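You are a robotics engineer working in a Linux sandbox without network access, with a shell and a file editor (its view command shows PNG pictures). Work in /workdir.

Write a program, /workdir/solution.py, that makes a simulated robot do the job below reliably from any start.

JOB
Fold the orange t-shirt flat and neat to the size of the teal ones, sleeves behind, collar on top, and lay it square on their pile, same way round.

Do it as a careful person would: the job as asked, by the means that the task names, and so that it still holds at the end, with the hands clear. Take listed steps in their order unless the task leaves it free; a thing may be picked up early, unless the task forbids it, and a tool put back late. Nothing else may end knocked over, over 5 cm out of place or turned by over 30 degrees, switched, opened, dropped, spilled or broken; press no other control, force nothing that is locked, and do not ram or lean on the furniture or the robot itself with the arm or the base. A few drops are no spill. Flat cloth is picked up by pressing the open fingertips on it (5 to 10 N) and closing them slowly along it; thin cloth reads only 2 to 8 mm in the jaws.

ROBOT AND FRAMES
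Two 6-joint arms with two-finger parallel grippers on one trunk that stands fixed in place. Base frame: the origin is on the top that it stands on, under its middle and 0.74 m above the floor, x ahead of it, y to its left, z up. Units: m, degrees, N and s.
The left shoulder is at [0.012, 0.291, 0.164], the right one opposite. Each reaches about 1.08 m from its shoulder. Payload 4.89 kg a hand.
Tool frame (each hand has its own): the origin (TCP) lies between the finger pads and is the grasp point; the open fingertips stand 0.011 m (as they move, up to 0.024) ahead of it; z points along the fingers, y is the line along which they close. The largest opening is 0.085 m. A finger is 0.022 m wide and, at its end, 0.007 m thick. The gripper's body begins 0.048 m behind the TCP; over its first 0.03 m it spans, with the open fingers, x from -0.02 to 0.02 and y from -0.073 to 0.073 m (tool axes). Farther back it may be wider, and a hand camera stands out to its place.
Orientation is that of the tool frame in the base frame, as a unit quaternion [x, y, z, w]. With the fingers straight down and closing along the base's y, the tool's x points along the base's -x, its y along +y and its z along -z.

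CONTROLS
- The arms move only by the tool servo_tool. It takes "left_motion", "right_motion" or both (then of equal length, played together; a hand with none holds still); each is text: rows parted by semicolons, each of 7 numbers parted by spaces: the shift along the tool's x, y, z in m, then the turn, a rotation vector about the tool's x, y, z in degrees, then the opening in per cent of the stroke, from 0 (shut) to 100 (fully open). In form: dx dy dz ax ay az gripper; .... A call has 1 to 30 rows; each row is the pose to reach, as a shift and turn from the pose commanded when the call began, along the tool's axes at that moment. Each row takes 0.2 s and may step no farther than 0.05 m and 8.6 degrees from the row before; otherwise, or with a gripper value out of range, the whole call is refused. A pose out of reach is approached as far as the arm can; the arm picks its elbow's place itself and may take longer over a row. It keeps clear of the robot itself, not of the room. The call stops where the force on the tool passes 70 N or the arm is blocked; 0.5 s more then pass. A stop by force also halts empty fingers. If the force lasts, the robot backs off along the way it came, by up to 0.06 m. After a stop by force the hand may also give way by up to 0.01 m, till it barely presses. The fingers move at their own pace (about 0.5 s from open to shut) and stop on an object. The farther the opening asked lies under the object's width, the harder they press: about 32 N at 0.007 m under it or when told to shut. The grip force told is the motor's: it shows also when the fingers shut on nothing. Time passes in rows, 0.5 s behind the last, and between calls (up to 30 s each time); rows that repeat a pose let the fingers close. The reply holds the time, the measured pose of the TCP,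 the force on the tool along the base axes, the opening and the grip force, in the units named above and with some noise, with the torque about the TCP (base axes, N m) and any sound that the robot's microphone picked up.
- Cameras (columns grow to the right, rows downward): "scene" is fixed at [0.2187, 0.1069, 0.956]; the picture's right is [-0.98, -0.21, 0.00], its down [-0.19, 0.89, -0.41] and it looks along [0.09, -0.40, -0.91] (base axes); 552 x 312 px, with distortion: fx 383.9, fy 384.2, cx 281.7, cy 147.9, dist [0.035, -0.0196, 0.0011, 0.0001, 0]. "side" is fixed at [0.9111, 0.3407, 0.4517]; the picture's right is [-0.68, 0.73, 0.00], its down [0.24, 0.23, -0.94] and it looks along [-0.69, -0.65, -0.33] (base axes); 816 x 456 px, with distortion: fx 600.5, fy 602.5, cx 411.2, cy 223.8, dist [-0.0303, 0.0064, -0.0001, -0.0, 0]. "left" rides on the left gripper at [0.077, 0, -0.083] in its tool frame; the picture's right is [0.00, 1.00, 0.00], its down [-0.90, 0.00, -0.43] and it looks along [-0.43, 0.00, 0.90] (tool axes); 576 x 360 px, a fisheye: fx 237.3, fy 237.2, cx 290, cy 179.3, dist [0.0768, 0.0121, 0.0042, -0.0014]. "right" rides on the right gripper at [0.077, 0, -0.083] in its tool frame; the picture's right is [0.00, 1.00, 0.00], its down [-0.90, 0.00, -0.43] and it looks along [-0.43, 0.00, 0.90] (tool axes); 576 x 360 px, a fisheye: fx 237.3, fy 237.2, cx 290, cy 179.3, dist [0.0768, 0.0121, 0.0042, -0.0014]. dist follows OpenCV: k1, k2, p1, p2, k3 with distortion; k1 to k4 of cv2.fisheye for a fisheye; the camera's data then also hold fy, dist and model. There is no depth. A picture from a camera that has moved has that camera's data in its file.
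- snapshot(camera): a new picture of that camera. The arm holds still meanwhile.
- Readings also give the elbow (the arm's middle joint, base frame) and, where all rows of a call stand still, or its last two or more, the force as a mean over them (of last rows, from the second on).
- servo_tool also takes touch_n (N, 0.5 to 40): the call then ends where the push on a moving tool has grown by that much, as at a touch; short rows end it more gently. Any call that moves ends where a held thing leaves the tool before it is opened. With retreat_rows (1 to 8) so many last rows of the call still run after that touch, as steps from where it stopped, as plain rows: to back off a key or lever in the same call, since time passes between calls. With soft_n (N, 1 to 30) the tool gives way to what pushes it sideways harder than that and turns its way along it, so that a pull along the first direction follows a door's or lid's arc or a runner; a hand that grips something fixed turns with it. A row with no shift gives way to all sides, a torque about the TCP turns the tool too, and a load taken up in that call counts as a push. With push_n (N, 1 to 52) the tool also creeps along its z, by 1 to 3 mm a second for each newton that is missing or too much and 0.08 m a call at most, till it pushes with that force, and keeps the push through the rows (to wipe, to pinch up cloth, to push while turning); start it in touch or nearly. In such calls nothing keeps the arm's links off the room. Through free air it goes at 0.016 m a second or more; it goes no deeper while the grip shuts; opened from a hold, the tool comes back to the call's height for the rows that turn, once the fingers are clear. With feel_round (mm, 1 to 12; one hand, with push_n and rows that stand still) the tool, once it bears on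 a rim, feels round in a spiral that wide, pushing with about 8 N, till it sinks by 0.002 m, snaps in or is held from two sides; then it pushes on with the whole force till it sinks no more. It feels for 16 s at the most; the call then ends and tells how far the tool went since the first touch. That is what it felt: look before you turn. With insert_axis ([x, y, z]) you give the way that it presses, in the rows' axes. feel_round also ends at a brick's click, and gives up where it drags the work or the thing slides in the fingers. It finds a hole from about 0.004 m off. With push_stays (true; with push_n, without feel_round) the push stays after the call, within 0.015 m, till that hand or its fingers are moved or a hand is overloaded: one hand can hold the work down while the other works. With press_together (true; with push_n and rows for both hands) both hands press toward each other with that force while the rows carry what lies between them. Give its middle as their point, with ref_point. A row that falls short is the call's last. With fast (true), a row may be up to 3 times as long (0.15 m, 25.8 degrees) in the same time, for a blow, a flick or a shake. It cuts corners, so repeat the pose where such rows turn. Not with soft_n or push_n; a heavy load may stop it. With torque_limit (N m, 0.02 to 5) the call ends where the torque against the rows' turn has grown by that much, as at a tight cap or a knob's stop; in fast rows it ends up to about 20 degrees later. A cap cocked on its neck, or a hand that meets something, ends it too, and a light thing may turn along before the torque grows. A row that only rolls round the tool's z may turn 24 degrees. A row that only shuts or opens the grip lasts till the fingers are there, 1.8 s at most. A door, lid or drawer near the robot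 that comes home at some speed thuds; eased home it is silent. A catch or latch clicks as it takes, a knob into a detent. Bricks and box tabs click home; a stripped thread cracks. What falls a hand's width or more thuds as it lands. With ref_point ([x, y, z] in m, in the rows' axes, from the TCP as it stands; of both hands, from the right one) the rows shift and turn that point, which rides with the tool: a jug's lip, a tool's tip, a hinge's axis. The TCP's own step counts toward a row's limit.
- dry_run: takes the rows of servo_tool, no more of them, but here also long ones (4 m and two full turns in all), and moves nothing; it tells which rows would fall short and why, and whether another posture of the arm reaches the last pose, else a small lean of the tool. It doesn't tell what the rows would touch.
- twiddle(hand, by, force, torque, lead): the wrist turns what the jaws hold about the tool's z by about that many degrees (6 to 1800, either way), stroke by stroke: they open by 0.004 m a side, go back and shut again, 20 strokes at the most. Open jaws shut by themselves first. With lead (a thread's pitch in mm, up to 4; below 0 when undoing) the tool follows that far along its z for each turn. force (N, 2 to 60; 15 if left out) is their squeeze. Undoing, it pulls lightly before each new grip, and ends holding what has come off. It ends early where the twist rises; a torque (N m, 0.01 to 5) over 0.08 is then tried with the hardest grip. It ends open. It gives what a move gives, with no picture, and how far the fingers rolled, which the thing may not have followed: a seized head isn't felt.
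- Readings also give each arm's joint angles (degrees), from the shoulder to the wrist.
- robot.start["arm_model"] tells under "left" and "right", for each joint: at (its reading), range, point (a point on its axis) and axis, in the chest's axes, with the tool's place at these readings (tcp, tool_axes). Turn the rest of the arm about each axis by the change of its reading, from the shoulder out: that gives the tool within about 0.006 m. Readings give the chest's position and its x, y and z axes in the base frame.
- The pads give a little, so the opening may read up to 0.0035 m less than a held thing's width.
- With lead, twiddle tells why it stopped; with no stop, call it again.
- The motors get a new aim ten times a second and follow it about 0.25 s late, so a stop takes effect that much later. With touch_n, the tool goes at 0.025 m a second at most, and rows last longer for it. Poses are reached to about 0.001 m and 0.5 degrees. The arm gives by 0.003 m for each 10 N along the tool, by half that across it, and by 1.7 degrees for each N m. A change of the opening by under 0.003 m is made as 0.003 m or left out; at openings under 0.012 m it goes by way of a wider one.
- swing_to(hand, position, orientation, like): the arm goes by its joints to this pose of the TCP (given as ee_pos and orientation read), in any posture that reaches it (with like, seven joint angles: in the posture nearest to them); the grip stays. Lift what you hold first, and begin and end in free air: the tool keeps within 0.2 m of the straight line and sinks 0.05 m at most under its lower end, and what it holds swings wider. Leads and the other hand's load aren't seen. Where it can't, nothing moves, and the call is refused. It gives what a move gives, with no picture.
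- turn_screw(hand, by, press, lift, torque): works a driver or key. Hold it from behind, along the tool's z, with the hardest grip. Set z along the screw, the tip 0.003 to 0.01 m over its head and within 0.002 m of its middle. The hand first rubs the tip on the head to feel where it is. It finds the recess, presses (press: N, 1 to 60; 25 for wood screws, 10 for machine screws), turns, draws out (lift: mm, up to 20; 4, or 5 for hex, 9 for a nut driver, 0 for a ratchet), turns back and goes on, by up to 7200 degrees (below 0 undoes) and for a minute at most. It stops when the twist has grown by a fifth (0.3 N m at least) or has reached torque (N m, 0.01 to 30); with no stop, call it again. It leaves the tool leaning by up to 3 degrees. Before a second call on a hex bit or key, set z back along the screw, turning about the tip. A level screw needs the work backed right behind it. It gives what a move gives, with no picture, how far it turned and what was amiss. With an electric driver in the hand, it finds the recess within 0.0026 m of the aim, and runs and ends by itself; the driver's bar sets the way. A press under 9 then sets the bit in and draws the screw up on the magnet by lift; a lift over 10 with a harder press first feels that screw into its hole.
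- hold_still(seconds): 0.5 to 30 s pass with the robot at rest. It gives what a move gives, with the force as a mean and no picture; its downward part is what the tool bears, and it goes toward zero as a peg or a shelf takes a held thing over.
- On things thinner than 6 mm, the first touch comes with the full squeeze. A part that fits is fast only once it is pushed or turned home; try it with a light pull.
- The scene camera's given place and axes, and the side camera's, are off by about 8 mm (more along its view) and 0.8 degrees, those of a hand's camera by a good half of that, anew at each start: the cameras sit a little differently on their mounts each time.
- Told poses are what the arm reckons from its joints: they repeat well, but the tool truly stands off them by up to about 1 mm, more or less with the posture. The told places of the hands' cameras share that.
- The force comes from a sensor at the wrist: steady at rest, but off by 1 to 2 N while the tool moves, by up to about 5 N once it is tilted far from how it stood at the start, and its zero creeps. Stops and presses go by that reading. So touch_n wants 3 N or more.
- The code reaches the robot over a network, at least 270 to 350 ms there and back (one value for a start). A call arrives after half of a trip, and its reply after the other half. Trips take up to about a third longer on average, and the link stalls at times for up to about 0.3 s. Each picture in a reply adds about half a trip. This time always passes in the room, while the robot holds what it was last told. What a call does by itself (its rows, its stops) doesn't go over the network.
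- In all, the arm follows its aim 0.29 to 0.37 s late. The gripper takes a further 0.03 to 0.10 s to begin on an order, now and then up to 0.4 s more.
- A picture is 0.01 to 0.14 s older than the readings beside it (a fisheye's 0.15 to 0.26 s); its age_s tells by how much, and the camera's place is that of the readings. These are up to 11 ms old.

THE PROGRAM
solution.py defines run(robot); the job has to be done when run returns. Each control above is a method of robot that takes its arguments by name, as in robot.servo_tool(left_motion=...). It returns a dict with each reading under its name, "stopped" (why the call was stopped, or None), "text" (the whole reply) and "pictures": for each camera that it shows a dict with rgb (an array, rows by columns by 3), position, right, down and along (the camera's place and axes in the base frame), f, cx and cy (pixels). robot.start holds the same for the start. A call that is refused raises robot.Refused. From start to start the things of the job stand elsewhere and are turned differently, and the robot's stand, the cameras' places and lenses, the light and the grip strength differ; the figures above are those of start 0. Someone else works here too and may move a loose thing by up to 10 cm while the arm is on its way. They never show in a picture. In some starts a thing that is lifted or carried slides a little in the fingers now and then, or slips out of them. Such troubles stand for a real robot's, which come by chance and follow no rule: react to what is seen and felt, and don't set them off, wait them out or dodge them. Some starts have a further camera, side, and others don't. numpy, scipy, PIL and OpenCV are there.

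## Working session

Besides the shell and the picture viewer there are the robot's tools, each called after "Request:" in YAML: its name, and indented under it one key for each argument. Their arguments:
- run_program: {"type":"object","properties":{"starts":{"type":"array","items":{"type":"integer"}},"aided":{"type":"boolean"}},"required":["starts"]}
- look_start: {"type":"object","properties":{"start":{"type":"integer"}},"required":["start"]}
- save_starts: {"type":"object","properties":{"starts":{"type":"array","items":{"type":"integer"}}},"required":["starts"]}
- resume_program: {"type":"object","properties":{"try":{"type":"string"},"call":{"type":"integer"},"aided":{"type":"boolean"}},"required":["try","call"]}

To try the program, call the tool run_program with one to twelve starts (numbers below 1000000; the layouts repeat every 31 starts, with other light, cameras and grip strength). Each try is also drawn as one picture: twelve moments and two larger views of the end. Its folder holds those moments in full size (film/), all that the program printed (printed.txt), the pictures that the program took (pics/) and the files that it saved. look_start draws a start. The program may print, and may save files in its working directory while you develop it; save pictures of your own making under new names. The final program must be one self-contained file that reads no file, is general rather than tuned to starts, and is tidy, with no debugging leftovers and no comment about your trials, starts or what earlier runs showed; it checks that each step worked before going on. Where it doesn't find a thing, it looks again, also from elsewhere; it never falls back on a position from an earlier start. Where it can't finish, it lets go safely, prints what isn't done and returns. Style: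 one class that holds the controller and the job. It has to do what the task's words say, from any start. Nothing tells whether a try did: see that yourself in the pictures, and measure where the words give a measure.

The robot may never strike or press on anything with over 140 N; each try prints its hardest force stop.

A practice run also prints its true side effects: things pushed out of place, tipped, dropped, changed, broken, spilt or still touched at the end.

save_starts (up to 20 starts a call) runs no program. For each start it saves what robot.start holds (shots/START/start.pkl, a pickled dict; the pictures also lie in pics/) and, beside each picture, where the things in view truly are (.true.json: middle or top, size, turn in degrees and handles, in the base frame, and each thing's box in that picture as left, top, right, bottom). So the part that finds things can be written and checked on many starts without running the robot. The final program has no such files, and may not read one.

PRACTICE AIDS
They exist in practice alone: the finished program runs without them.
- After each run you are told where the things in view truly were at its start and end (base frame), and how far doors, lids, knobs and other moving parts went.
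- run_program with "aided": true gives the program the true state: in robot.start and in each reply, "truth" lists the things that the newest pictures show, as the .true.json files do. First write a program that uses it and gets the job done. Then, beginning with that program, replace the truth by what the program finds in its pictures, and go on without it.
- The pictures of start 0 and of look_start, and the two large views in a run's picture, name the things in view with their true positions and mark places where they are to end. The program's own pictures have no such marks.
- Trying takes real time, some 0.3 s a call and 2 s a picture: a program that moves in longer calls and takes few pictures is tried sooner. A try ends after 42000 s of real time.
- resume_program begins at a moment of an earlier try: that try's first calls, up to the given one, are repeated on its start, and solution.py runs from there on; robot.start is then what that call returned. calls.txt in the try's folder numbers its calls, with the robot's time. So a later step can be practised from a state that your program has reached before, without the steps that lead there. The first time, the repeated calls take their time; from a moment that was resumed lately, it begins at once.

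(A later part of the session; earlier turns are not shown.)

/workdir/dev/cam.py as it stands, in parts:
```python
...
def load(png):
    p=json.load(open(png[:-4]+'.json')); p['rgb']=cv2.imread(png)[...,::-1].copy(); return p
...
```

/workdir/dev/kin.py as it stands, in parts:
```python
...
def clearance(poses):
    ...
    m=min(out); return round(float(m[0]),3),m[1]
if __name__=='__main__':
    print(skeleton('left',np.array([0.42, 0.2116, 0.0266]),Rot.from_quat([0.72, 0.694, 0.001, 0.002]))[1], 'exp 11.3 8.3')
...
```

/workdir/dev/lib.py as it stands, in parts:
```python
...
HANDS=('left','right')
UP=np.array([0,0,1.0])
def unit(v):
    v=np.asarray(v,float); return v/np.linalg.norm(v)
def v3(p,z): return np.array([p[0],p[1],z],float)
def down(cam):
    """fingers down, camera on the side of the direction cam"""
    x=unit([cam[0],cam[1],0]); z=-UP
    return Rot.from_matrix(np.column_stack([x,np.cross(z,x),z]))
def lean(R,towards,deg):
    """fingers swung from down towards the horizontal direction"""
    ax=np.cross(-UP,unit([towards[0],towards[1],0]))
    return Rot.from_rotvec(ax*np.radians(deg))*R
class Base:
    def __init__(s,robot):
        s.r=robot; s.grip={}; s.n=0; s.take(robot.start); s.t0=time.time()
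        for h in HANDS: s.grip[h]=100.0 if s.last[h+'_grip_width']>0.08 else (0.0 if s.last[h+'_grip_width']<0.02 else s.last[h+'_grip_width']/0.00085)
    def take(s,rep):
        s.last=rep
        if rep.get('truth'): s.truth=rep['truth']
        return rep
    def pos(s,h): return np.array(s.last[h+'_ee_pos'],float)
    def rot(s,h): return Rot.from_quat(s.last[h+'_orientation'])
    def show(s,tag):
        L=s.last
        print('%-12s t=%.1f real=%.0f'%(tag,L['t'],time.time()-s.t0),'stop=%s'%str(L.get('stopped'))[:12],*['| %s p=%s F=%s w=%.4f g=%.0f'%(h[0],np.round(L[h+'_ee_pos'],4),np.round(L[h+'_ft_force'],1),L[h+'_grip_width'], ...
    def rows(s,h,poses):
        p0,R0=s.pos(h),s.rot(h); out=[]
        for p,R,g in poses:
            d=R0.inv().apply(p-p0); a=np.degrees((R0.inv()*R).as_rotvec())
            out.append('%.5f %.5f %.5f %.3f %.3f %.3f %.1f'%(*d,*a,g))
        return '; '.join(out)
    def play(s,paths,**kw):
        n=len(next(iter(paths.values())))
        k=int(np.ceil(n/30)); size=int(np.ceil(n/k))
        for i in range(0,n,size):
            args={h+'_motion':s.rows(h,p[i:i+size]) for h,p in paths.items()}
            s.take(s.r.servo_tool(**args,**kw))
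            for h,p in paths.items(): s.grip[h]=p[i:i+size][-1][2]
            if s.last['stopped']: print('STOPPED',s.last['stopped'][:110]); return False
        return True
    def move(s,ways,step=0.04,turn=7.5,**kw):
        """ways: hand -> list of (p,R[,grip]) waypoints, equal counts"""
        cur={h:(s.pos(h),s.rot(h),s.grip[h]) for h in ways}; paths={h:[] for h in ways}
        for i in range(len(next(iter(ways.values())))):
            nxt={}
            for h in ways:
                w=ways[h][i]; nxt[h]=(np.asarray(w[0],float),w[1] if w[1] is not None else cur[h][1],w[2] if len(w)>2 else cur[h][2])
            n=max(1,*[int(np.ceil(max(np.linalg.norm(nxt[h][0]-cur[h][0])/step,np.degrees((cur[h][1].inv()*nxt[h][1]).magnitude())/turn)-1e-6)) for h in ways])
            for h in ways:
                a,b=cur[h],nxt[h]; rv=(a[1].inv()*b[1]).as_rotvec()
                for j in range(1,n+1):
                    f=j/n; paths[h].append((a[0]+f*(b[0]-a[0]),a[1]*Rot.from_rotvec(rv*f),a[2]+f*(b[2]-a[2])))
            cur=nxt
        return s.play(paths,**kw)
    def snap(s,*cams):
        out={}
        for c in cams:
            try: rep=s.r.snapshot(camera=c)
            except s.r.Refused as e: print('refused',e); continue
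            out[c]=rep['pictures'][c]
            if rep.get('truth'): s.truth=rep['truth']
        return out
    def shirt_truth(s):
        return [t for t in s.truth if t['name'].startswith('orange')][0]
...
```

```bash
cd /workdir; ls runs; for d in runs/008* runs/009*; do ls $d/pics/*.png | xargs -n1 basename | tr '\n' ' '; cut -c1-420 $d/printed.txt | grep -v STOPPED; tr '\n' ';' < $d/calls.txt; done
```

```text
002_start6
003_start5
004_start5
005_start5
006_start5
007_start5
008_start17
008_start6
000_left.png 000_right.png 000_scene.png 000_side.png 002_left.png 003_right.png 011_left.png 012_side.png 015_left.png 016_right.png 018_left.png 020_right.png 021_side.png 029_left.png 030_side.png 033_left.png 034_right.png 036_left.png 037_right.png 038_side.png touch        t=8.9 real=20 stop=stopped in r | l p=[0.3622 0.1072 0.0252] F=[-0.3  0.3  2.8] w=0.0380 g=1 | r p=[ 0.2965 -0.2724  0.0356] F=[-0.3  0.4 -0.1] w=0.0380 g=0
touch        t=10.8 real=43 stop=stopped in r | l p=[0.3622 0.1072 0.0255] F=[0.  0.  1.5] w=0.0380 g=0 | r p=[ 0.2972 -0.2724  0.0251] F=[-0.2  0.6  2.4] w=0.0380 g=0
pinch        t=19.5 real=197 stop=None | l p=[0.3627 0.1066 0.0266] F=[-0.4 -0.7  3.8] w=0.0060 g=3 | r p=[ 0.2971 -0.2721  0.0264] F=[-0.6  1.   3. ] w=0.0036 g=31
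up           t=22.2 real=244 stop=None | l p=[0.2495 0.1095 0.2026] F=[-0.4 -1.1 -0.1] w=0.0032 g=31 | r p=[ 0.2496 -0.2764  0.2038] F=[ 1.4 -0.5 -0.1] w=0.0032 g=31
laid         t=26.9 real=313 stop=None | l p=[0.4997 0.1092 0.0275] F=[-1. -1.  0.] w=0.0032 g=31 | r p=[ 0.4998 -0.2751  0.0276] F=[ 0.7 -0.8  0.6] w=0.0032 g=31
released     t=31.6 real=358 stop=None | l p=[0.3701 0.1104 0.2203] F=[0.1 0.4 0. ] w=0.0853 g=0 | r p=[ 0.3701 -0.2754  0.2193] F=[-0.3  1.   0.6] w=0.0853 g=0
{'name': 'orange t-shirt', 'centre': [0.375, -0.103, 0.004], 'corners': [[0.243, 0.128, 0.002], [0.156, -0.219, 0.002], [0.496, -0.293, 0.01], [0.497, 0.125, 0.011]], 'top_z': 0.02, 'own_corners': [[0.43, 0.127, 0.002], [0.243, 0.128, 0.002], [0.156, -0.219, 0.002], [0.357, -0.215, 0.007]], 'lies_open': 0.78, 'neck': [0.408, -0.303, 0.002]}
{'left': array([0.3175, 0.108 , 0.    ]), 'right': array([ 0.316, -0.274,  0.   ])}
touch        t=37.4 real=376 stop=stopped in r | l p=[0.3179 0.1079 0.0251] F=[ 0.1 -0.5  2.6] w=0.0384 g=1 | r p=[ 0.3161 -0.2746  0.0358] F=[-0.7  0.5  0.5] w=0.0388 g=0
touch        t=39.2 real=396 stop=stopped in r | l p=[0.3179 0.108  0.0254] F=[ 0.  -0.3  1.2] w=0.0384 g=0 | r p=[ 0.3167 -0.2745  0.025 ] F=[-0.3  0.9  2.4] w=0.0388 g=0
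pinch        t=47.7 real=520 stop=None | l p=[0.3185 0.1077 0.0262] F=[-0.3 -0.3  4.3] w=0.0032 g=31 | r p=[ 0.3161 -0.2744  0.0266] F=[-1.7  1.   3.1] w=0.0044 g=4
up           t=50.8 real=561 stop=None | l p=[0.5169 0.1067 0.1834] F=[ 0.  -0.3 -0.4] w=0.0032 g=31 | r p=[ 0.5162 -0.275   0.1826] F=[-0.8  1.4 -0.7] w=0.0044 g=4
{'name': 'orange t-shirt', 'centre': [0.496, -0.103, 0.069], 'corners': [[0.353, -0.224, 0.003], [0.521, -0.319, 0.132], [0.524, 0.127, 0.15], [0.432, 0.13, 0.002]], 'top_z': 0.173, 'own_corners': [[0.432, 0.13, 0.002], [0.502, 0.124, 0.105], [0.5, -0.222, 0.015], [0.346, -0.216, 0.006]], 'lies_open': 0.36, 'neck': [0.514, -0.301, 0.078]}
down         t=54.8 real=608 stop=None | l p=[0.3217 0.1085 0.03  ] F=[ 0.6 -0.1  0.6] w=0.0032 g=31 | r p=[ 0.3385 -0.2744  0.0331] F=[-0.2  2.4  0.2] w=0.0044 g=3
released     t=57.7 real=639 stop=None | l p=[0.3065 0.1084 0.0328] F=[ 0.2 -0.2  0.4] w=0.0184 g=0 | r p=[ 0.3375 -0.275   0.0354] F=[-0.4  2.1  0. ] w=0.0184 g=0
{'name': 'orange t-shirt', 'centre': [0.405, -0.1, 0.007], 'corners': [[0.31, 0.123, 0.008], [0.341, -0.294, 0.017], [0.496, -0.294, 0.009], [0.476, 0.132, 0.013]], 'top_z': 0.025, 'own_corners': [[0.404, 0.135, 0.002], [0.371, 0.126, 0.001], [0.475, -0.211, 0.005], [0.327, -0.215, 0.005]], 'lies_open': 0.48, 'neck': [0.426, -0.296, 0.002]}
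1 3.7 s servo_tool;2 4.1 s snapshot;3 4.6 s snapshot;4 7.1 s servo_tool;5 8.9 s servo_tool;6 10.8 s servo_tool;7 19.5 s servo_tool;8 22.2 s servo_tool;9 22.7 s snapshot;10 23.3 s snapshot;11 26.9 s servo_tool;12 27.3 s snapshot;13 27.9 s snapshot;14 31.6 s servo_tool;15 32.0 s snapshot;16 32.6 s snapshot;17 33.1 s snapshot;18 35.6 s servo_tool;19 37.4 s servo_tool;20 39.2 s servo_tool;21 47.7 s servo_tool;22 50.8 s servo_tool;23 51.2 s snapshot;24 51.7 s snapshot;25 54.8 s servo_tool;26 55.3 s snapshot;27 55.8 s snapshot;28 57.7 s servo_tool;29 58.1 s snapshot;30 58.6 s snapshot;31 59.2 s snapshot;000_left.png 000_right.png 000_scene.png 000_side.png 002_left.png 003_right.png 011_left.png 012_side.png 015_left.png 016_right.png 018_left.png 019_right.png 020_side.png 028_left.png 029_side.png 032_left.png 033_right.png 035_left.png 036_right.png 037_side.png touch        t=8.8 real=20 stop=stopped in r | l p=[0.3109 0.2603 0.0348] F=[-0.6 -0.4  0.1] w=0.0384 g=0 | r p=[ 0.3337 -0.1244  0.025 ] F=[-0.5 -0.1  2.6] w=0.0387 g=1
touch        t=10.5 real=42 stop=stopped in r | l p=[0.3114 0.2595 0.025 ] F=[ 0.1 -0.6  2.6] w=0.0384 g=0 | r p=[ 0.3336 -0.1245  0.0253] F=[ 0.2 -0.4  1.5] w=0.0384 g=0
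pinch        t=14.8 real=105 stop=None | l p=[0.3113 0.2596 0.0265] F=[ 0.4 -0.8  2.4] w=0.0032 g=31 | r p=[ 0.3338 -0.1239  0.0265] F=[0.5 1.  3.9] w=0.0032 g=32
up           t=17.5 real=145 stop=None | l p=[0.2491 0.2594 0.2037] F=[ 0.8 -0.8  0. ] w=0.0032 g=30 | r p=[ 0.2497 -0.1244  0.2023] F=[0.7 0.3 1. ] w=0.0032 g=31
laid         t=22.1 real=218 stop=None | l p=[0.5001 0.2601 0.0268] F=[ 0.1 -0.8  1.5] w=0.0032 g=30 | r p=[ 0.501  -0.1258  0.0276] F=[ 0.7 -0.2  1.8] w=0.0032 g=32
released     t=25.4 real=262 stop=stopped in r | l p=[0.518  0.2593 0.0419] F=[ 0.7 -0.4  1.6] w=0.0192 g=0 | r p=[ 0.514  -0.1264  0.0472] F=[-0.2  0.   3.2] w=0.0192 g=0
{'name': 'orange t-shirt', 'centre': [0.374, 0.085, 0.004], 'corners': [[0.502, -0.141, 0.005], [0.495, 0.273, 0.01], [0.152, 0.195, 0.002], [0.246, -0.15, 0.002]], 'top_z': 0.018, 'own_corners': [[0.246, -0.15, 0.002], [0.432, -0.144, 0.001], [0.369, 0.2, 0.012], [0.152, 0.195, 0.002]], 'lies_open': 0.8, 'neck': [0.398, 0.283, 0.002]}
{'right': array([ 0.3205, -0.13  ,  0.    ]), 'left': array([0.306, 0.254, 0.   ])}
touch        t=31.9 real=289 stop=stopped in r | l p=[0.3059 0.2537 0.0344] F=[-0.2  0.   0.4] w=0.0384 g=0 | r p=[ 0.3207 -0.1296  0.0253] F=[-0.8  1.   3.1] w=0.0380 g=0
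touch        t=33.6 real=311 stop=stopped in r | l p=[0.306  0.2539 0.025 ] F=[ 0.2 -0.2  2.6] w=0.0384 g=0 | r p=[ 0.3206 -0.1296  0.0256] F=[-0.7  0.7  1.9] w=0.0380 g=0
pinch        t=37.3 real=370 stop=None | l p=[0.3061 0.2537 0.0264] F=[1.  0.4 5.8] w=0.0036 g=34 | r p=[ 0.3211 -0.1293  0.0265] F=[2.1 0.7 6. ] w=0.0032 g=35
up           t=40.3 real=418 stop=None | l p=[0.5058 0.2538 0.1825] F=[-0.3 -0.4 -0.6] w=0.0036 g=34 | r p=[ 0.5202 -0.1289  0.1819] F=[-0.7  0.6  0.5] w=0.0032 g=35
{'name': 'orange t-shirt', 'centre': [0.492, 0.084, 0.07], 'corners': [[0.532, -0.141, 0.146], [0.509, 0.299, 0.134], [0.35, 0.203, 0.007], [0.424, -0.145, 0.002]], 'top_z': 0.172, 'own_corners': [[0.507, -0.148, 0.106], [0.424, -0.145, 0.002], [0.35, 0.203, 0.007], [0.481, 0.201, 0.028]], 'lies_open': 0.36, 'neck': [0.503, 0.283, 0.08]}
down         t=44.3 real=474 stop=None | l p=[0.3249 0.2549 0.0325] F=[ 0.5 -0.7  0.8] w=0.0036 g=34 | r p=[ 0.3257 -0.1289  0.0296] F=[0.7 1.8 1.5] w=0.0032 g=35
released     t=47.1 real=517 stop=None | l p=[0.3227 0.255  0.0343] F=[ 0.3 -0.1 -0.1] w=0.0189 g=0 | r p=[ 0.3101 -0.1289  0.032 ] F=[0.6 1.  0.3] w=0.0185 g=0
{'name': 'orange t-shirt', 'centre': [0.396, 0.084, 0.008], 'corners': [[0.461, 0.295, 0.011], [0.327, 0.274, 0.023], [0.308, -0.143, 0.018], [0.47, -0.149, 0.006]], 'top_z': 0.028, 'own_corners': [[0.365, -0.145, 0.002], [0.38, -0.142, 0.001], [0.326, 0.204, 0.002], [0.452, 0.2, 0.006]], 'lies_open': 0.48, 'neck': [0.411, 0.28, 0.002]}
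1 3.5 s servo_tool;2 3.9 s snapshot;3 4.4 s snapshot;4 6.9 s servo_tool;5 8.8 s servo_tool;6 10.5 s servo_tool;7 14.8 s servo_tool;8 17.5 s servo_tool;9 17.9 s snapshot;10 18.4 s snapshot;11 22.1 s servo_tool;12 22.5 s snapshot;13 23.1 s snapshot;14 25.4 s servo_tool;15 25.8 s snapshot;16 26.4 s snapshot;17 26.9 s snapshot;18 30.0 s servo_tool;19 31.9 s servo_tool;20 33.6 s servo_tool;21 37.3 s servo_tool;22 40.3 s servo_tool;23 40.7 s snapshot;24 41.3 s snapshot;25 44.3 s servo_tool;26 44.7 s snapshot;27 45.3 s snapshot;28 47.1 s servo_tool;29 47.5 s snapshot;30 48.0 s snapshot;31 48.7 s snapshot;ls: cannot access 'runs/009*/pics/*.png': No such file or directory
basename: missing operand
Try 'basename --help' for more information.
cut: 'runs/009*/printed.txt': No such file or directory
bash: runs/009*/calls.txt: No such file or directory
```

```bash
cd /workdir; grep STOPPED runs/008_start6/printed.txt | grep -v changed | cut -c1-200; python3 - <<'E'
import cv2,numpy as np
fs=['17/pics/012_side','17/pics/015_left','17/pics/018_left','17/pics/020_right','17/pics/033_left','17/pics/038_side','6/pics/012_side','6/pics/020_side','6/pics/037_side']
ims=[]
for f in fs:
    im=cv2.resize(cv2.imread('runs/008_start'+f+'.png'),(560,330)); cv2.putText(im,f,(5,18),0,0.6,(255,255,0),2); ims.append(im)
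cv2.imwrite('dev/a.png',np.vstack([np.hstack(ims[i:i+3]) for i in (0,3,6)]))
E
```

```text
STOPPED stopped in row 5 (left hand): the arm was blocked (hand on something outside); the commanded pose is now the m
```

View /workdir/dev/a.png

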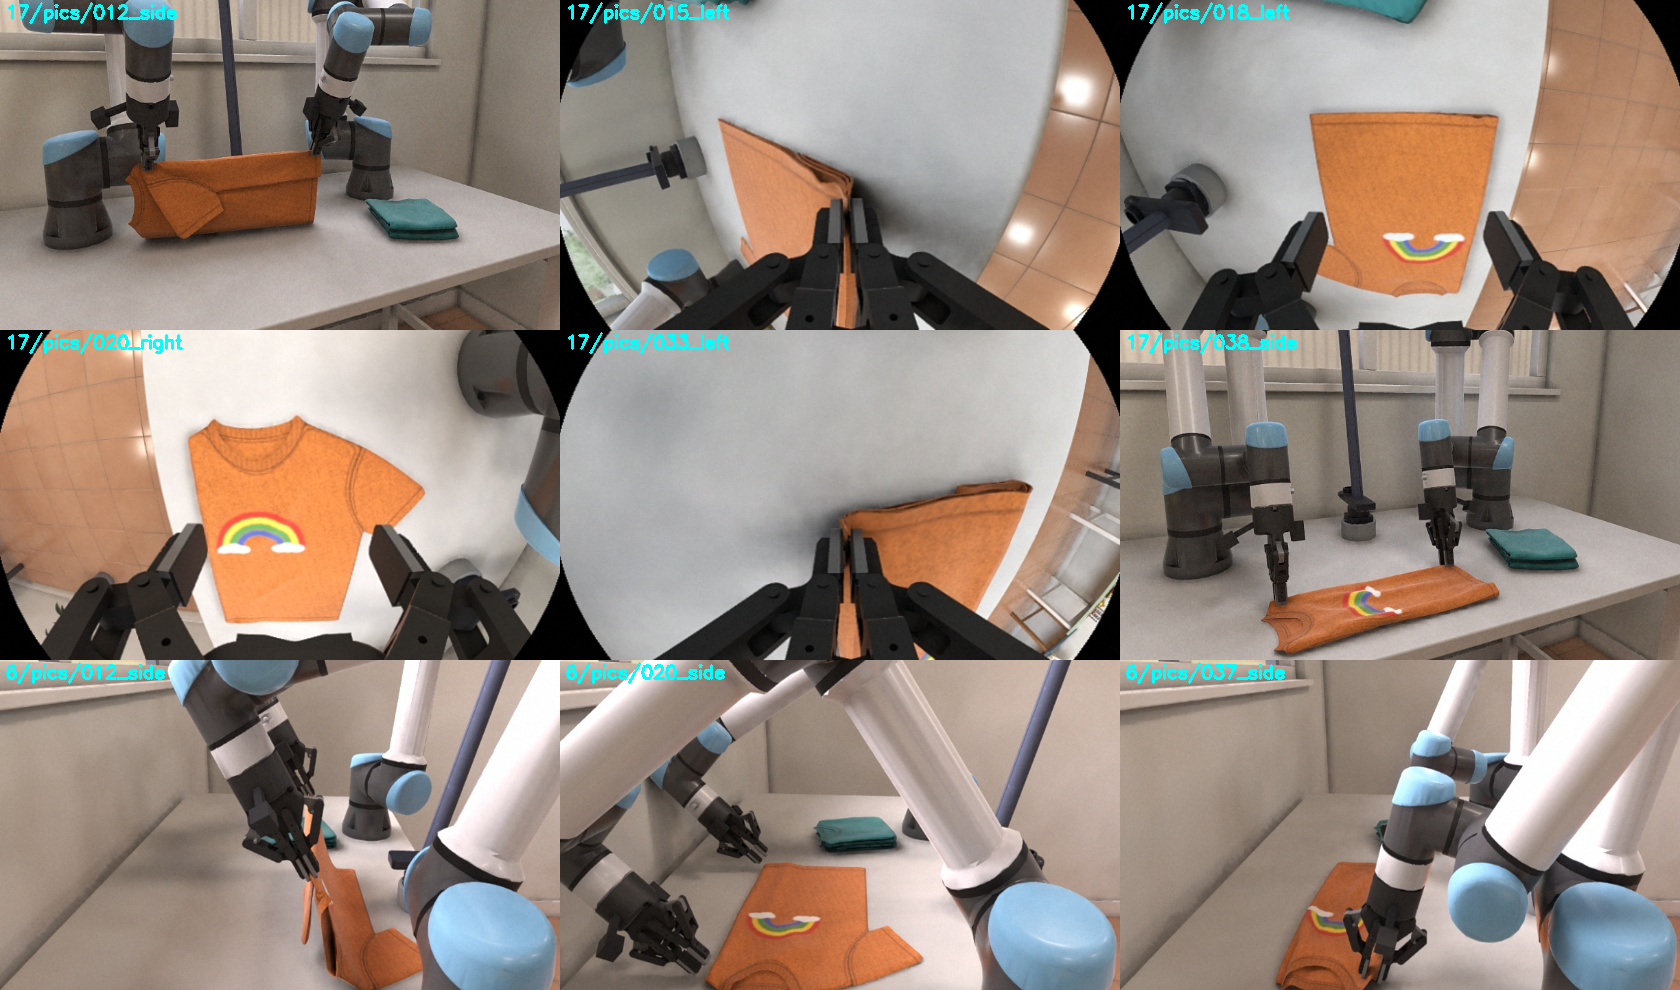

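```bash
cd /workdir; cat > dev/k2.py <<'E'
from kin import *
import itertools
print('fold2 fell short at', clearance({'right':(np.array([0.3385,-0.2744,0.0331]),lean(down([0,-1]),[1,0],15))}), clearance({'left':(np.array([0.3249,0.2549,0.0325]),lean(down([0,1]),[1,0],15))}))
print('ok earlier', clearance({'left':(v3((0.345,-0.005),0.03),lean(down([-1,0]),[1,0],10)),'right':(v3((0.46,-0.005),0.03),lean(down([1,0]),[-1,0],10))}))
for y in (-0.1,0.08):
  for g in (0.05,0.065):
    print('pinch',y,g,[(sp,clearance({'left':(v3((0.4-g,y),0.03),lean(down([-1,0]),[1,0],sp)),'right':(v3((0.4+g,y),0.03),lean(down([1,0]),[-1,0],sp))})) for sp in (8,12,15)])
piles={1:(0.366,0.353,64),5:(0.303,0.432,77),8:(0.283,0.284,88),9:(0.329,0.274,114),14:(0.29,0.33,65),15:(0.305,0.378,108),17:(0.307,0.355,69),18:(0.396,0.45,109),2:(0.275,-0.342,-61),4:(0.309,-0.362,-110),6:(0.282,-0.329,-75)}
for k,(x,y,yaw) in piles.items():
    a=np.radians(yaw+90); u=np.array([np.cos(a),np.sin(a),0]); out=u if u[0]>0 else -u; side=np.cross(UP,out)
    near='left' if y>0 else 'right'
    for z,back in ((0.29,0.115),(0.075,0.095)):
        best=[]
        for tn,tf,sn,sf in itertools.product((30,45,55),(20,35,50),(0,12),(12,22)):
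            ps={}
            for h,sg in (('left',1),('right',-1)):
                R=lean(lean(down(sg*side),-sg*side,sn if h==near else sf),-out,tn if h==near else tf)
                ps[h]=(v3((x,y),z)-back*out+sg*0.055*side,R)
            best.append((clearance(ps),(tn,tf,sn,sf)))
        print(k,z,max(best),[b[0] for b in best if b[1]==(45,35,12,12)])
E
cd dev && python3 k2.py
```

```text
fold2 fell short at (0.04, 'right:upper-w2') (0.041, 'left:upper-w2')
ok earlier (0.031, 'Lw2-Rw2')
pinch -0.1 0.05 [(8, (-0.008, 'Lw2-Rw2')), (12, (0.023, 'Lw2-Rw2')), (15, (0.047, 'Lw2-Rw2'))]
pinch -0.1 0.065 [(8, (0.018, 'Lw2-Rw2')), (12, (0.05, 'Lw2-Rw2')), (15, (0.075, 'left:table-cam'))]
pinch 0.08 0.05 [(8, (0.017, 'Lw2-Rw2')), (12, (0.044, 'Lw2-Rw2')), (15, (0.065, 'Lfinger-Rfinger'))]
pinch 0.08 0.065 [(8, (0.04, 'Lw2-Rw2')), (12, (0.069, 'Lw2-Rw2')), (15, (0.075, 'left:table-cam'))]
1 0.29 ((0.077, 'Lw3-Rlink'), (55, 20, 0, 22)) [(0.071, 'Lw3-Rw3')]
1 0.075 ((0.07, 'right:table-link'), (45, 50, 12, 12)) [(0.069, 'Lshoulder-Rcam')]
5 0.29 ((0.052, 'Lw3-Rw3'), (30, 50, 0, 12)) [(0.032, 'Lupper-Rcam')]
5 0.075 ((0.026, 'Lshoulder-Rcam'), (55, 50, 0, 12)) [(-0.014, 'Lshoulder-Rcam')]
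8 0.29 ((0.066, 'Lshoulder-Rfinger'), (45, 20, 0, 22)) [(0.043, 'Lupper-Rfinger')]
8 0.075 ((0.063, 'left:base-finger'), (55, 50, 0, 22)) [(0.018, 'Lshoulder-Rlink')]
9 0.29 ((0.072, 'left:upper-finger'), (55, 20, 0, 22)) [(0.065, 'left:shoulder-finger')]
9 0.075 ((0.072, 'left:shoulder-link'), (45, 20, 0, 22)) [(0.04, 'left:shoulder-link')]
14 0.29 ((0.062, 'Lupper-Rfinger'), (45, 50, 0, 22)) [(0.041, 'Lupper-Rfinger')]
14 0.075 ((0.043, 'Lshoulder-Rlink'), (55, 50, 0, 12)) [(-0.001, 'Lshoulder-Rlink')]
15 0.29 ((0.053, 'Lshoulder-Rfinger'), (30, 50, 0, 22)) [(0.027, 'Lupper-Rfinger')]
15 0.075 ((0.046, 'Lshoulder-Rlink'), (55, 50, 0, 22)) [(0.0, 'Lshoulder-Rlink')]
17 0.29 ((0.066, 'Lw3-Rw3'), (55, 50, 0, 22)) [(0.05, 'Lupper-Rfinger')]
17 0.075 ((0.047, 'Lw3-Rw3'), (55, 50, 0, 12)) [(0.011, 'Lshoulder-Rlink')]
18 0.29 ((0.077, 'Lw3-Rlink'), (55, 20, 0, 22)) [(-1, 'reach')]
18 0.075 ((0.076, 'Lfinger-Rfinger'), (45, 20, 12, 12)) [(0.071, 'Lw3-Rw3')]
2 0.29 ((0.052, 'Lw3-Rw3'), (30, 50, 0, 12)) [(0.029, 'Lcam-Rupper')]
2 0.075 ((0.019, 'Lcam-Rshoulder'), (55, 50, 0, 12)) [(-0.019, 'Lcam-Rshoulder')]
4 0.29 ((0.063, 'Lfinger-Rshoulder'), (45, 20, 0, 22)) [(0.041, 'Lfinger-Rupper')]
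4 0.075 ((0.058, 'right:base-finger'), (55, 50, 0, 22)) [(0.016, 'Llink-Rshoulder')]
6 0.29 ((0.045, 'Lfinger-Rupper'), (45, 20, 0, 22)) [(0.02, 'Lfinger-Rupper')]
6 0.075 ((0.031, 'Llink-Rshoulder'), (55, 50, 0, 12)) [(-0.019, 'Llink-Rshoulder')]
```

```bash
cd /workdir; python3 - <<'E'
s=open('dev/lib.py').read()
i=s.index("    def show("); j=s.index("    def rows(")
s=s[:i]+'''    def show(s,tag):
        L=s.last
        print('%-9s t=%.0f r=%.0f'%(tag,L['t'],time.time()-s.t0),*['| %.3f %.3f %.3f Fz=%.0f w=%.1f g=%.0f'%(*L[h+'_ee_pos'],L[h+'_ft_force'][2],1000*L[h+'_grip_width'],L[h+'_grasp_force']) for h in HANDS])
    def tr(s):
        T=s.shirt_truth(); print('   truth c',T['centre'],'top',T['top_z'],'cor',[c[:2] for c in T['corners']],'own',T['own_corners'],'neck',T['neck']); return T
'''+s[j:]
s=s.replace("""            if s.last['stopped']: print(""","""            if not kw:
                e=max(np.linalg.norm(s.pos(h)-p[i:i+size][-1][0]) for h,p in paths.items())
                if e>0.006: print('SHORT %.3f'%e,[l for l in s.last['text'].split('\\n') if 'short' in l or 'reach' in l])
            if s.last['stopped']: print(""")
s=s.replace("""        return s.play(paths,**kw)
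""","""        full=[clearance({h:(paths[h][i][:2] if h in paths else (s.pos(h),s.rot(h))) for h in HANDS})+(i,) for i in range(len(paths[h]))]
        full=[f for f in full if 'table' not in f[1]]
        if full and min(full)[0]<0.05: print('   clear',min(full),len(paths[h]))
        return s.play(paths,**kw)
""")
s+='''    def pinch3(s,P,R,opening=45,force=7,rows=6,z=0.029):
        s.move({h:[(v3(P[h],z+0.06),R[h],opening),(v3(P[h],z+0.01),R[h],opening),(v3(P[h],z),R[h],opening)] for h in P},turn=8)
        s.play({h:[(s.pos(h),R[h],opening)]*4+[(s.pos(h),R[h],g) for g in np.linspace(opening,0,rows+1)[1:]] for h in P},push_n=force); s.show('pinch')
'''
k=open('dev/kin.py').read(); k=k[k.index('BASE='):k.index("if __name__")]
s=s.replace('class Base:',k+'class Base:')
open('dev/lib2.py','w').write(s)
E
cat > dev/folds.py <<'E'
X=np.array([1.0,0,0]); Y=np.array([0,1.0,0])
def side_folds(s):
    T=s.shirt_truth()
    oc=np.array(T['own_corners']); o=(oc[0]+oc[1])/2; u=unit(v3(np.array(T['neck'])-o,0)); v=np.cross(UP,u)
    if v[0]<0: v=-v
    hem,top=('left','right') if u[1]<0 else ('right','left')
    R={hem:down(-u),top:down(u)}
    P={hem:v3(o+0.02*u+0.092*v,0),top:v3(o+0.405*u+0.092*v,0)}
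    s.move({h:[(P[h]+UP*0.22,R[h],100)] for h in HANDS},step=0.048,turn=8.3); s.snap('left','right')
    s.pinch3(P,R)
    yc=(P['left'][1]+P['right'][1])/2; half=0.385/2
    X1,tilt=(0.5,45) if u[1]<0 else (0.48,28)
    y={'left':yc+half,'right':yc-half}
    R0={'left':down(Y),'right':down(-Y)}; R1={h:lean(R0[h],-X,tilt) for h in HANDS}
    s.move({h:[(P[h]+0.06*UP-0.015*v,R[h],0),(np.array([X1-0.25,y[h],0.205]),lean(R0[h],-X,28),0),(np.array([X1-0.035,y[h],0.032]),R1[h],0),(np.array([X1-0.015,y[h],0.028]),R1[h],0),(np.array([X1,y[h],0.028]),R1[h],0)] for h in HANDS},step=0.03); s.show('laid')
    s.move({h:[(s.pos(h)+0.005*UP,None,22),(s.pos(h)+0.005*UP,None,22),(s.pos(h)+0.012*UP+0.022*X,None,22),(s.pos(h)+0.06*UP+0.02*X,None,22),(np.array([0.36,y[h],0.22]),R0[h],100)] for h in HANDS},step=0.048,turn=8.3)
    s.snap('left','right'); T=s.tr()
    oc=np.array(T['own_corners']); neck=np.array(T['neck']); near=min(oc[:2],key=lambda p:p[0]); u=Y*np.sign(u[1])
    P={hem:v3(near+0.0745*X+0.02*u,0),top:v3(neck-0.092*X-0.029*u,0)}
    s.pinch3(P,R0)
    s.move({h:[(v3(P[h],0.06)+0.025*X,R0[h],0),(v3(P[h],0.2)+0.185*X,R0[h],0),(v3(P[h],0.2)+0.17*X,R0[h],0),(v3(P[h],0.034)+0.012*X,R0[h],0),(v3(P[h],0.03)-0.003*X,R0[h],0)] for h in HANDS},step=0.03); s.show('down')
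    s.move({h:[(s.pos(h)+0.002*UP,None,22),(s.pos(h)+0.002*UP,None,22),(s.pos(h)+0.004*UP-0.012*X,None,22),(s.pos(h)+0.008*UP-0.024*X,None,22),(s.pos(h)+0.06*UP-0.024*X,None,22),(np.array([0.39,y[h]*0.8+0.2*yc,0.22]),R0[h],100)] for h in HANDS},step=0.048)
    s.snap('left','right','side'); s.tr()
def pile_truth(s):
    t=max([t for t in s.truth if 'teal' in t['name']],key=lambda t:t['centre'][2]); a=np.radians(t['yaw']+90)
    return v3(t['centre'],0),np.array([np.cos(a),np.sin(a),0])
def strip_truth(s):
    T=s.shirt_truth(); c=np.array(T['corners']); neck=np.array(T['neck']); hemy=np.mean(np.array(T['own_corners'])[:2,1])
    xs=np.sort(c[:,0]); return (xs[0]+xs[1])/2,(xs[2]+xs[3])/2,hemy,neck[1]
def pair(c,side,g,splay,towards=None,tilt=None):
    """left hand at c+g*side, right at c-g*side"""
    out={}
    for h,sg in (('left',1),('right',-1)):
        R=lean(down(sg*side),-sg*side,splay[h])
        if towards is not None: R=lean(R,towards,tilt[h] if isinstance(tilt,dict) else tilt)
        out[h]=(c+sg*g*side,R)
    return out
def ways(seq,grip=0): return {h:[(*p[h],grip) for p in seq] for h in HANDS}
def rotz(v,deg): return Rot.from_euler('z',deg,degrees=True).apply(v)
def end_look(s,pc,out,side):
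    near='left' if pc[1]>0 else 'right'; far='right' if near=='left' else 'left'; sg=np.sign(pc[1])
    s.move({near:[(v3(pc,0.25)+0.1*X+0.08*sg*Y,lean(down(sg*Y),-X,15),100)],far:[(v3(pc,0.2)+0.08*X-0.17*sg*Y,down(-sg*Y),100)]},step=0.048,turn=8.3)
    s.snap('left','right','side','scene'); s.tr(); print('   pile',pc,out)
E
cat > dev/e7.py <<'E'
def run(robot):
    s=Base(robot); side_folds(s)
    x0,x1,hy,ny=strip_truth(s); pc,pu=pile_truth(s); out=pu if pu[0]>0 else -pu; side=np.cross(UP,out)
    ang=np.degrees(np.arctan2(side[1],side[0]))-180
    if ny<hy:
        g=0.052; c=np.array([(x0+x1)/2,(hy+ny)/2-0.003,0]); sp={'left':13,'right':15}; sp2={'left':3,'right':20}
        p=pair(c,-X,g,sp)
        s.move({'left':[(p['left'][0]+0.13*UP+0.1*Y-0.02*X,p['left'][1],55)],'right':[(p['right'][0]+0.13*UP-0.08*Y+0.02*X,p['right'][1],55)]},step=0.048,turn=8.3)
        s.pinch3({h:p[h][0] for h in HANDS},{h:p[h][1] for h in HANDS},opening=55,force=9,rows=7,z=0.036)
        s.move(ways([pair(v3(c,0.3),-X,g,sp)]),step=0.03); s.show('up'); s.snap('left','right','side'); s.tr()
        mid=v3(pc,0.3)+0.03*X-0.1*Y
        s.move(ways([pair((v3(c,0.3)+mid)/2,rotz(-X,ang/2),g,sp2),pair(mid,side,g,sp2,-out,20),pair(v3(pc,0.3)-0.115*out,side,g,sp2,-out,40)]),step=0.035); s.show('start'); s.snap('side'); s.tr()
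        s.move(ways([pair(v3(pc,0.265)-0.11*out,side,g,sp2,-out,40),pair(v3(pc,0.088)+0.085*out,side,g,sp2,-out,45),pair(v3(pc,0.08)+0.11*out,side,g,sp2,-out,45)]),step=0.03); s.show('laid'); s.snap('left','right'); s.tr()
    else:
        g=0.068; c=np.array([(x0+x1)/2,ny-0.008,0]); sp={'left':3,'right':17}; sp2={'left':15,'right':2}
        p=pair(c,-X,g,sp)
        s.move({'left':[(p['left'][0]+0.13*UP+0.0*Y,p['left'][1],45)],'right':[(p['right'][0]+0.13*UP-0.2*Y+0.02*X,p['right'][1],45)]},step=0.048,turn=8.3)
        s.pinch3({h:p[h][0] for h in HANDS},{h:p[h][1] for h in HANDS},opening=45,force=8,rows=6,z=0.034); s.snap('left','right')
        c2=v3(c,0.5)-0.35*Y
        s.move(ways([pair(v3(c,0.08)-0.02*Y,-X,g,sp),pair(c2,-X,g,sp)]),step=0.04); s.show('up'); s.snap('left','right','side'); s.tr()
        st=v3(pc,0.51)+0.13*out
        s.move(ways([pair((c2+st)/2,rotz(-X,ang/2),g,sp2),pair(st,side,g,sp2,-out,10),pair(st-0.035*UP,side,g,sp2,-out,10),pair(v3(pc,0.29)-0.09*out,side,g,sp2,-out,40)]),step=0.035); s.show('turn'); s.snap('side','left'); s.tr()
        s.move(ways([pair(v3(pc,0.25)-0.08*out,side,g,sp2,-out,40),pair(v3(pc,0.09)+0.085*out,side,g,sp2,-out,40),pair(v3(pc,0.082)+0.11*out,side,g,sp2,-out,40)]),step=0.03); s.show('laid'); s.snap('left','right'); s.tr()
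    s.move({h:[(s.pos(h)+0.005*UP,None,28),(s.pos(h)+0.005*UP,None,28),(s.pos(h)+0.012*UP+0.025*out,None,28),(s.pos(h)+0.07*UP+0.025*out,None,28)] for h in HANDS},step=0.03)
    end_look(s,pc,out,side)
E
cat dev/lib2.py dev/folds.py dev/e7.py > solution.py
cat > dev/mock.py <<'E'
import pickle,json,sys,numpy as np,importlib.util
from scipy.spatial.transform import Rotation as Rot
class Mock:
    class Refused(Exception): pass
    def __init__(s,n):
        s.start=pickle.load(open(f'shots/{n}/start.pkl','rb')); th={}
        for c in ('scene','left','right','side'):
            for t in json.load(open(f'shots/{n}/pics/000_{c}.true.json'))['things']: th[t['name']+str(t['centre'])]=t
        s.start['truth']=list(th.values()); s.st=dict(s.start); s.calls=0
    def servo_tool(s,**kw):
        s.calls+=1
        for h in ('left','right'):
            if h+'_motion' in kw:
                rows=np.array([[float(x) for x in r.split()] for r in kw[h+'_motion'].split(';')]); assert len(rows)<=30
                prev=np.zeros(7)
                for r in rows:
                    assert np.linalg.norm(r[:3]-prev[:3])<=0.05,r; assert np.degrees((Rot.from_rotvec(prev[3:6],degrees=True).inv()*Rot.from_rotvec(r[3:6],degrees=True)).magnitude())<=8.6; prev=r
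                R=Rot.from_quat(s.st[h+'_orientation']); s.st[h+'_ee_pos']=list(np.array(s.st[h+'_ee_pos'])+R.apply(r[:3])); s.st[h+'_orientation']=list((R*Rot.from_rotvec(r[3:6],degrees=True)).as_quat()); s.st[h+'_grip_width']=max(r[6]*0.00085,0.0032)
        s.st['t']+=0.2*len(rows)+0.9
        return dict(s.st)
    def snapshot(s,camera): return s.start
if __name__=='__main__':
    src=open('solution.py').read()
    for n in sys.argv[1:]:
        m=Mock(int(n)); G={}; exec(src,G)
        G['Base'].tr=lambda s:s.shirt_truth(); G['Base'].show=lambda s,t:print('  ',t,end='')
        T=[t for t in m.start['truth'] if 'orange' in t['name']][0]; sg=np.sign(T['neck'][1]-T['centre'][1]); cy=T['centre'][1]
        def sf(s):
            s.move({h:[(np.array([0.39,cy+k*0.154,0.22]),G['down']([0,k]),100)] for h,k in (('left',1),('right',-1))})
        G['side_folds']=sf; G['strip_truth']=lambda s:((0.31,0.49) if sg<0 else (0.295,0.475))+(cy-sg*0.225,cy+sg*0.21)
        print('START',n); G['run'](m)
E
python3 dev/mock.py 17 8 6 4
```

```text
START 17
   clear (0.044, 'Lw2-Rw2', 2) 6
   pinch   clear (0.044, 'Lw2-Rw2', 0) 9
   up   clear (0.046, 'Lw2-Rw2', 0) 22
   start   laid   pile [0.307 0.355 0.   ] [ 0.93358043 -0.35836795 -0.        ]
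START 8
   clear (0.046, 'Lw2-Rw2', 2) 6
   pinch   clear (0.046, 'Lw2-Rw2', 0) 9
   up   clear (0.047, 'Lw2-Rw2', 0) 20
   start   clear (0.044, 'Lshoulder-Rfinger', 1) 12
   laid   pile [0.283 0.284 0.   ] [ 0.99939083 -0.0348995  -0.        ]
START 6
   pinch   clear (0.044, 'Lw2-Rw2', 15) 16
   up   clear (0.042, 'Lw2-Rw2', 0) 22
   turn   clear (0.034, 'Lfinger-Rshoulder', 1) 11
   laid   pile [ 0.282 -0.329  0.   ] [0.96592583 0.25881905 0.        ]
START 4
   pinch   clear (0.04, 'Lw2-Rw2', 15) 16
   up   clear (-1, 'reach', 10) 26
   turn   clear (-1, 'reach', 9) 11
   laid   clear (-1, 'reach', 0) 5
   clear (-1, 'reach', 0) 6
   pile [ 0.309 -0.362  0.   ] [ 0.93969262 -0.34202014  0.        ]
```

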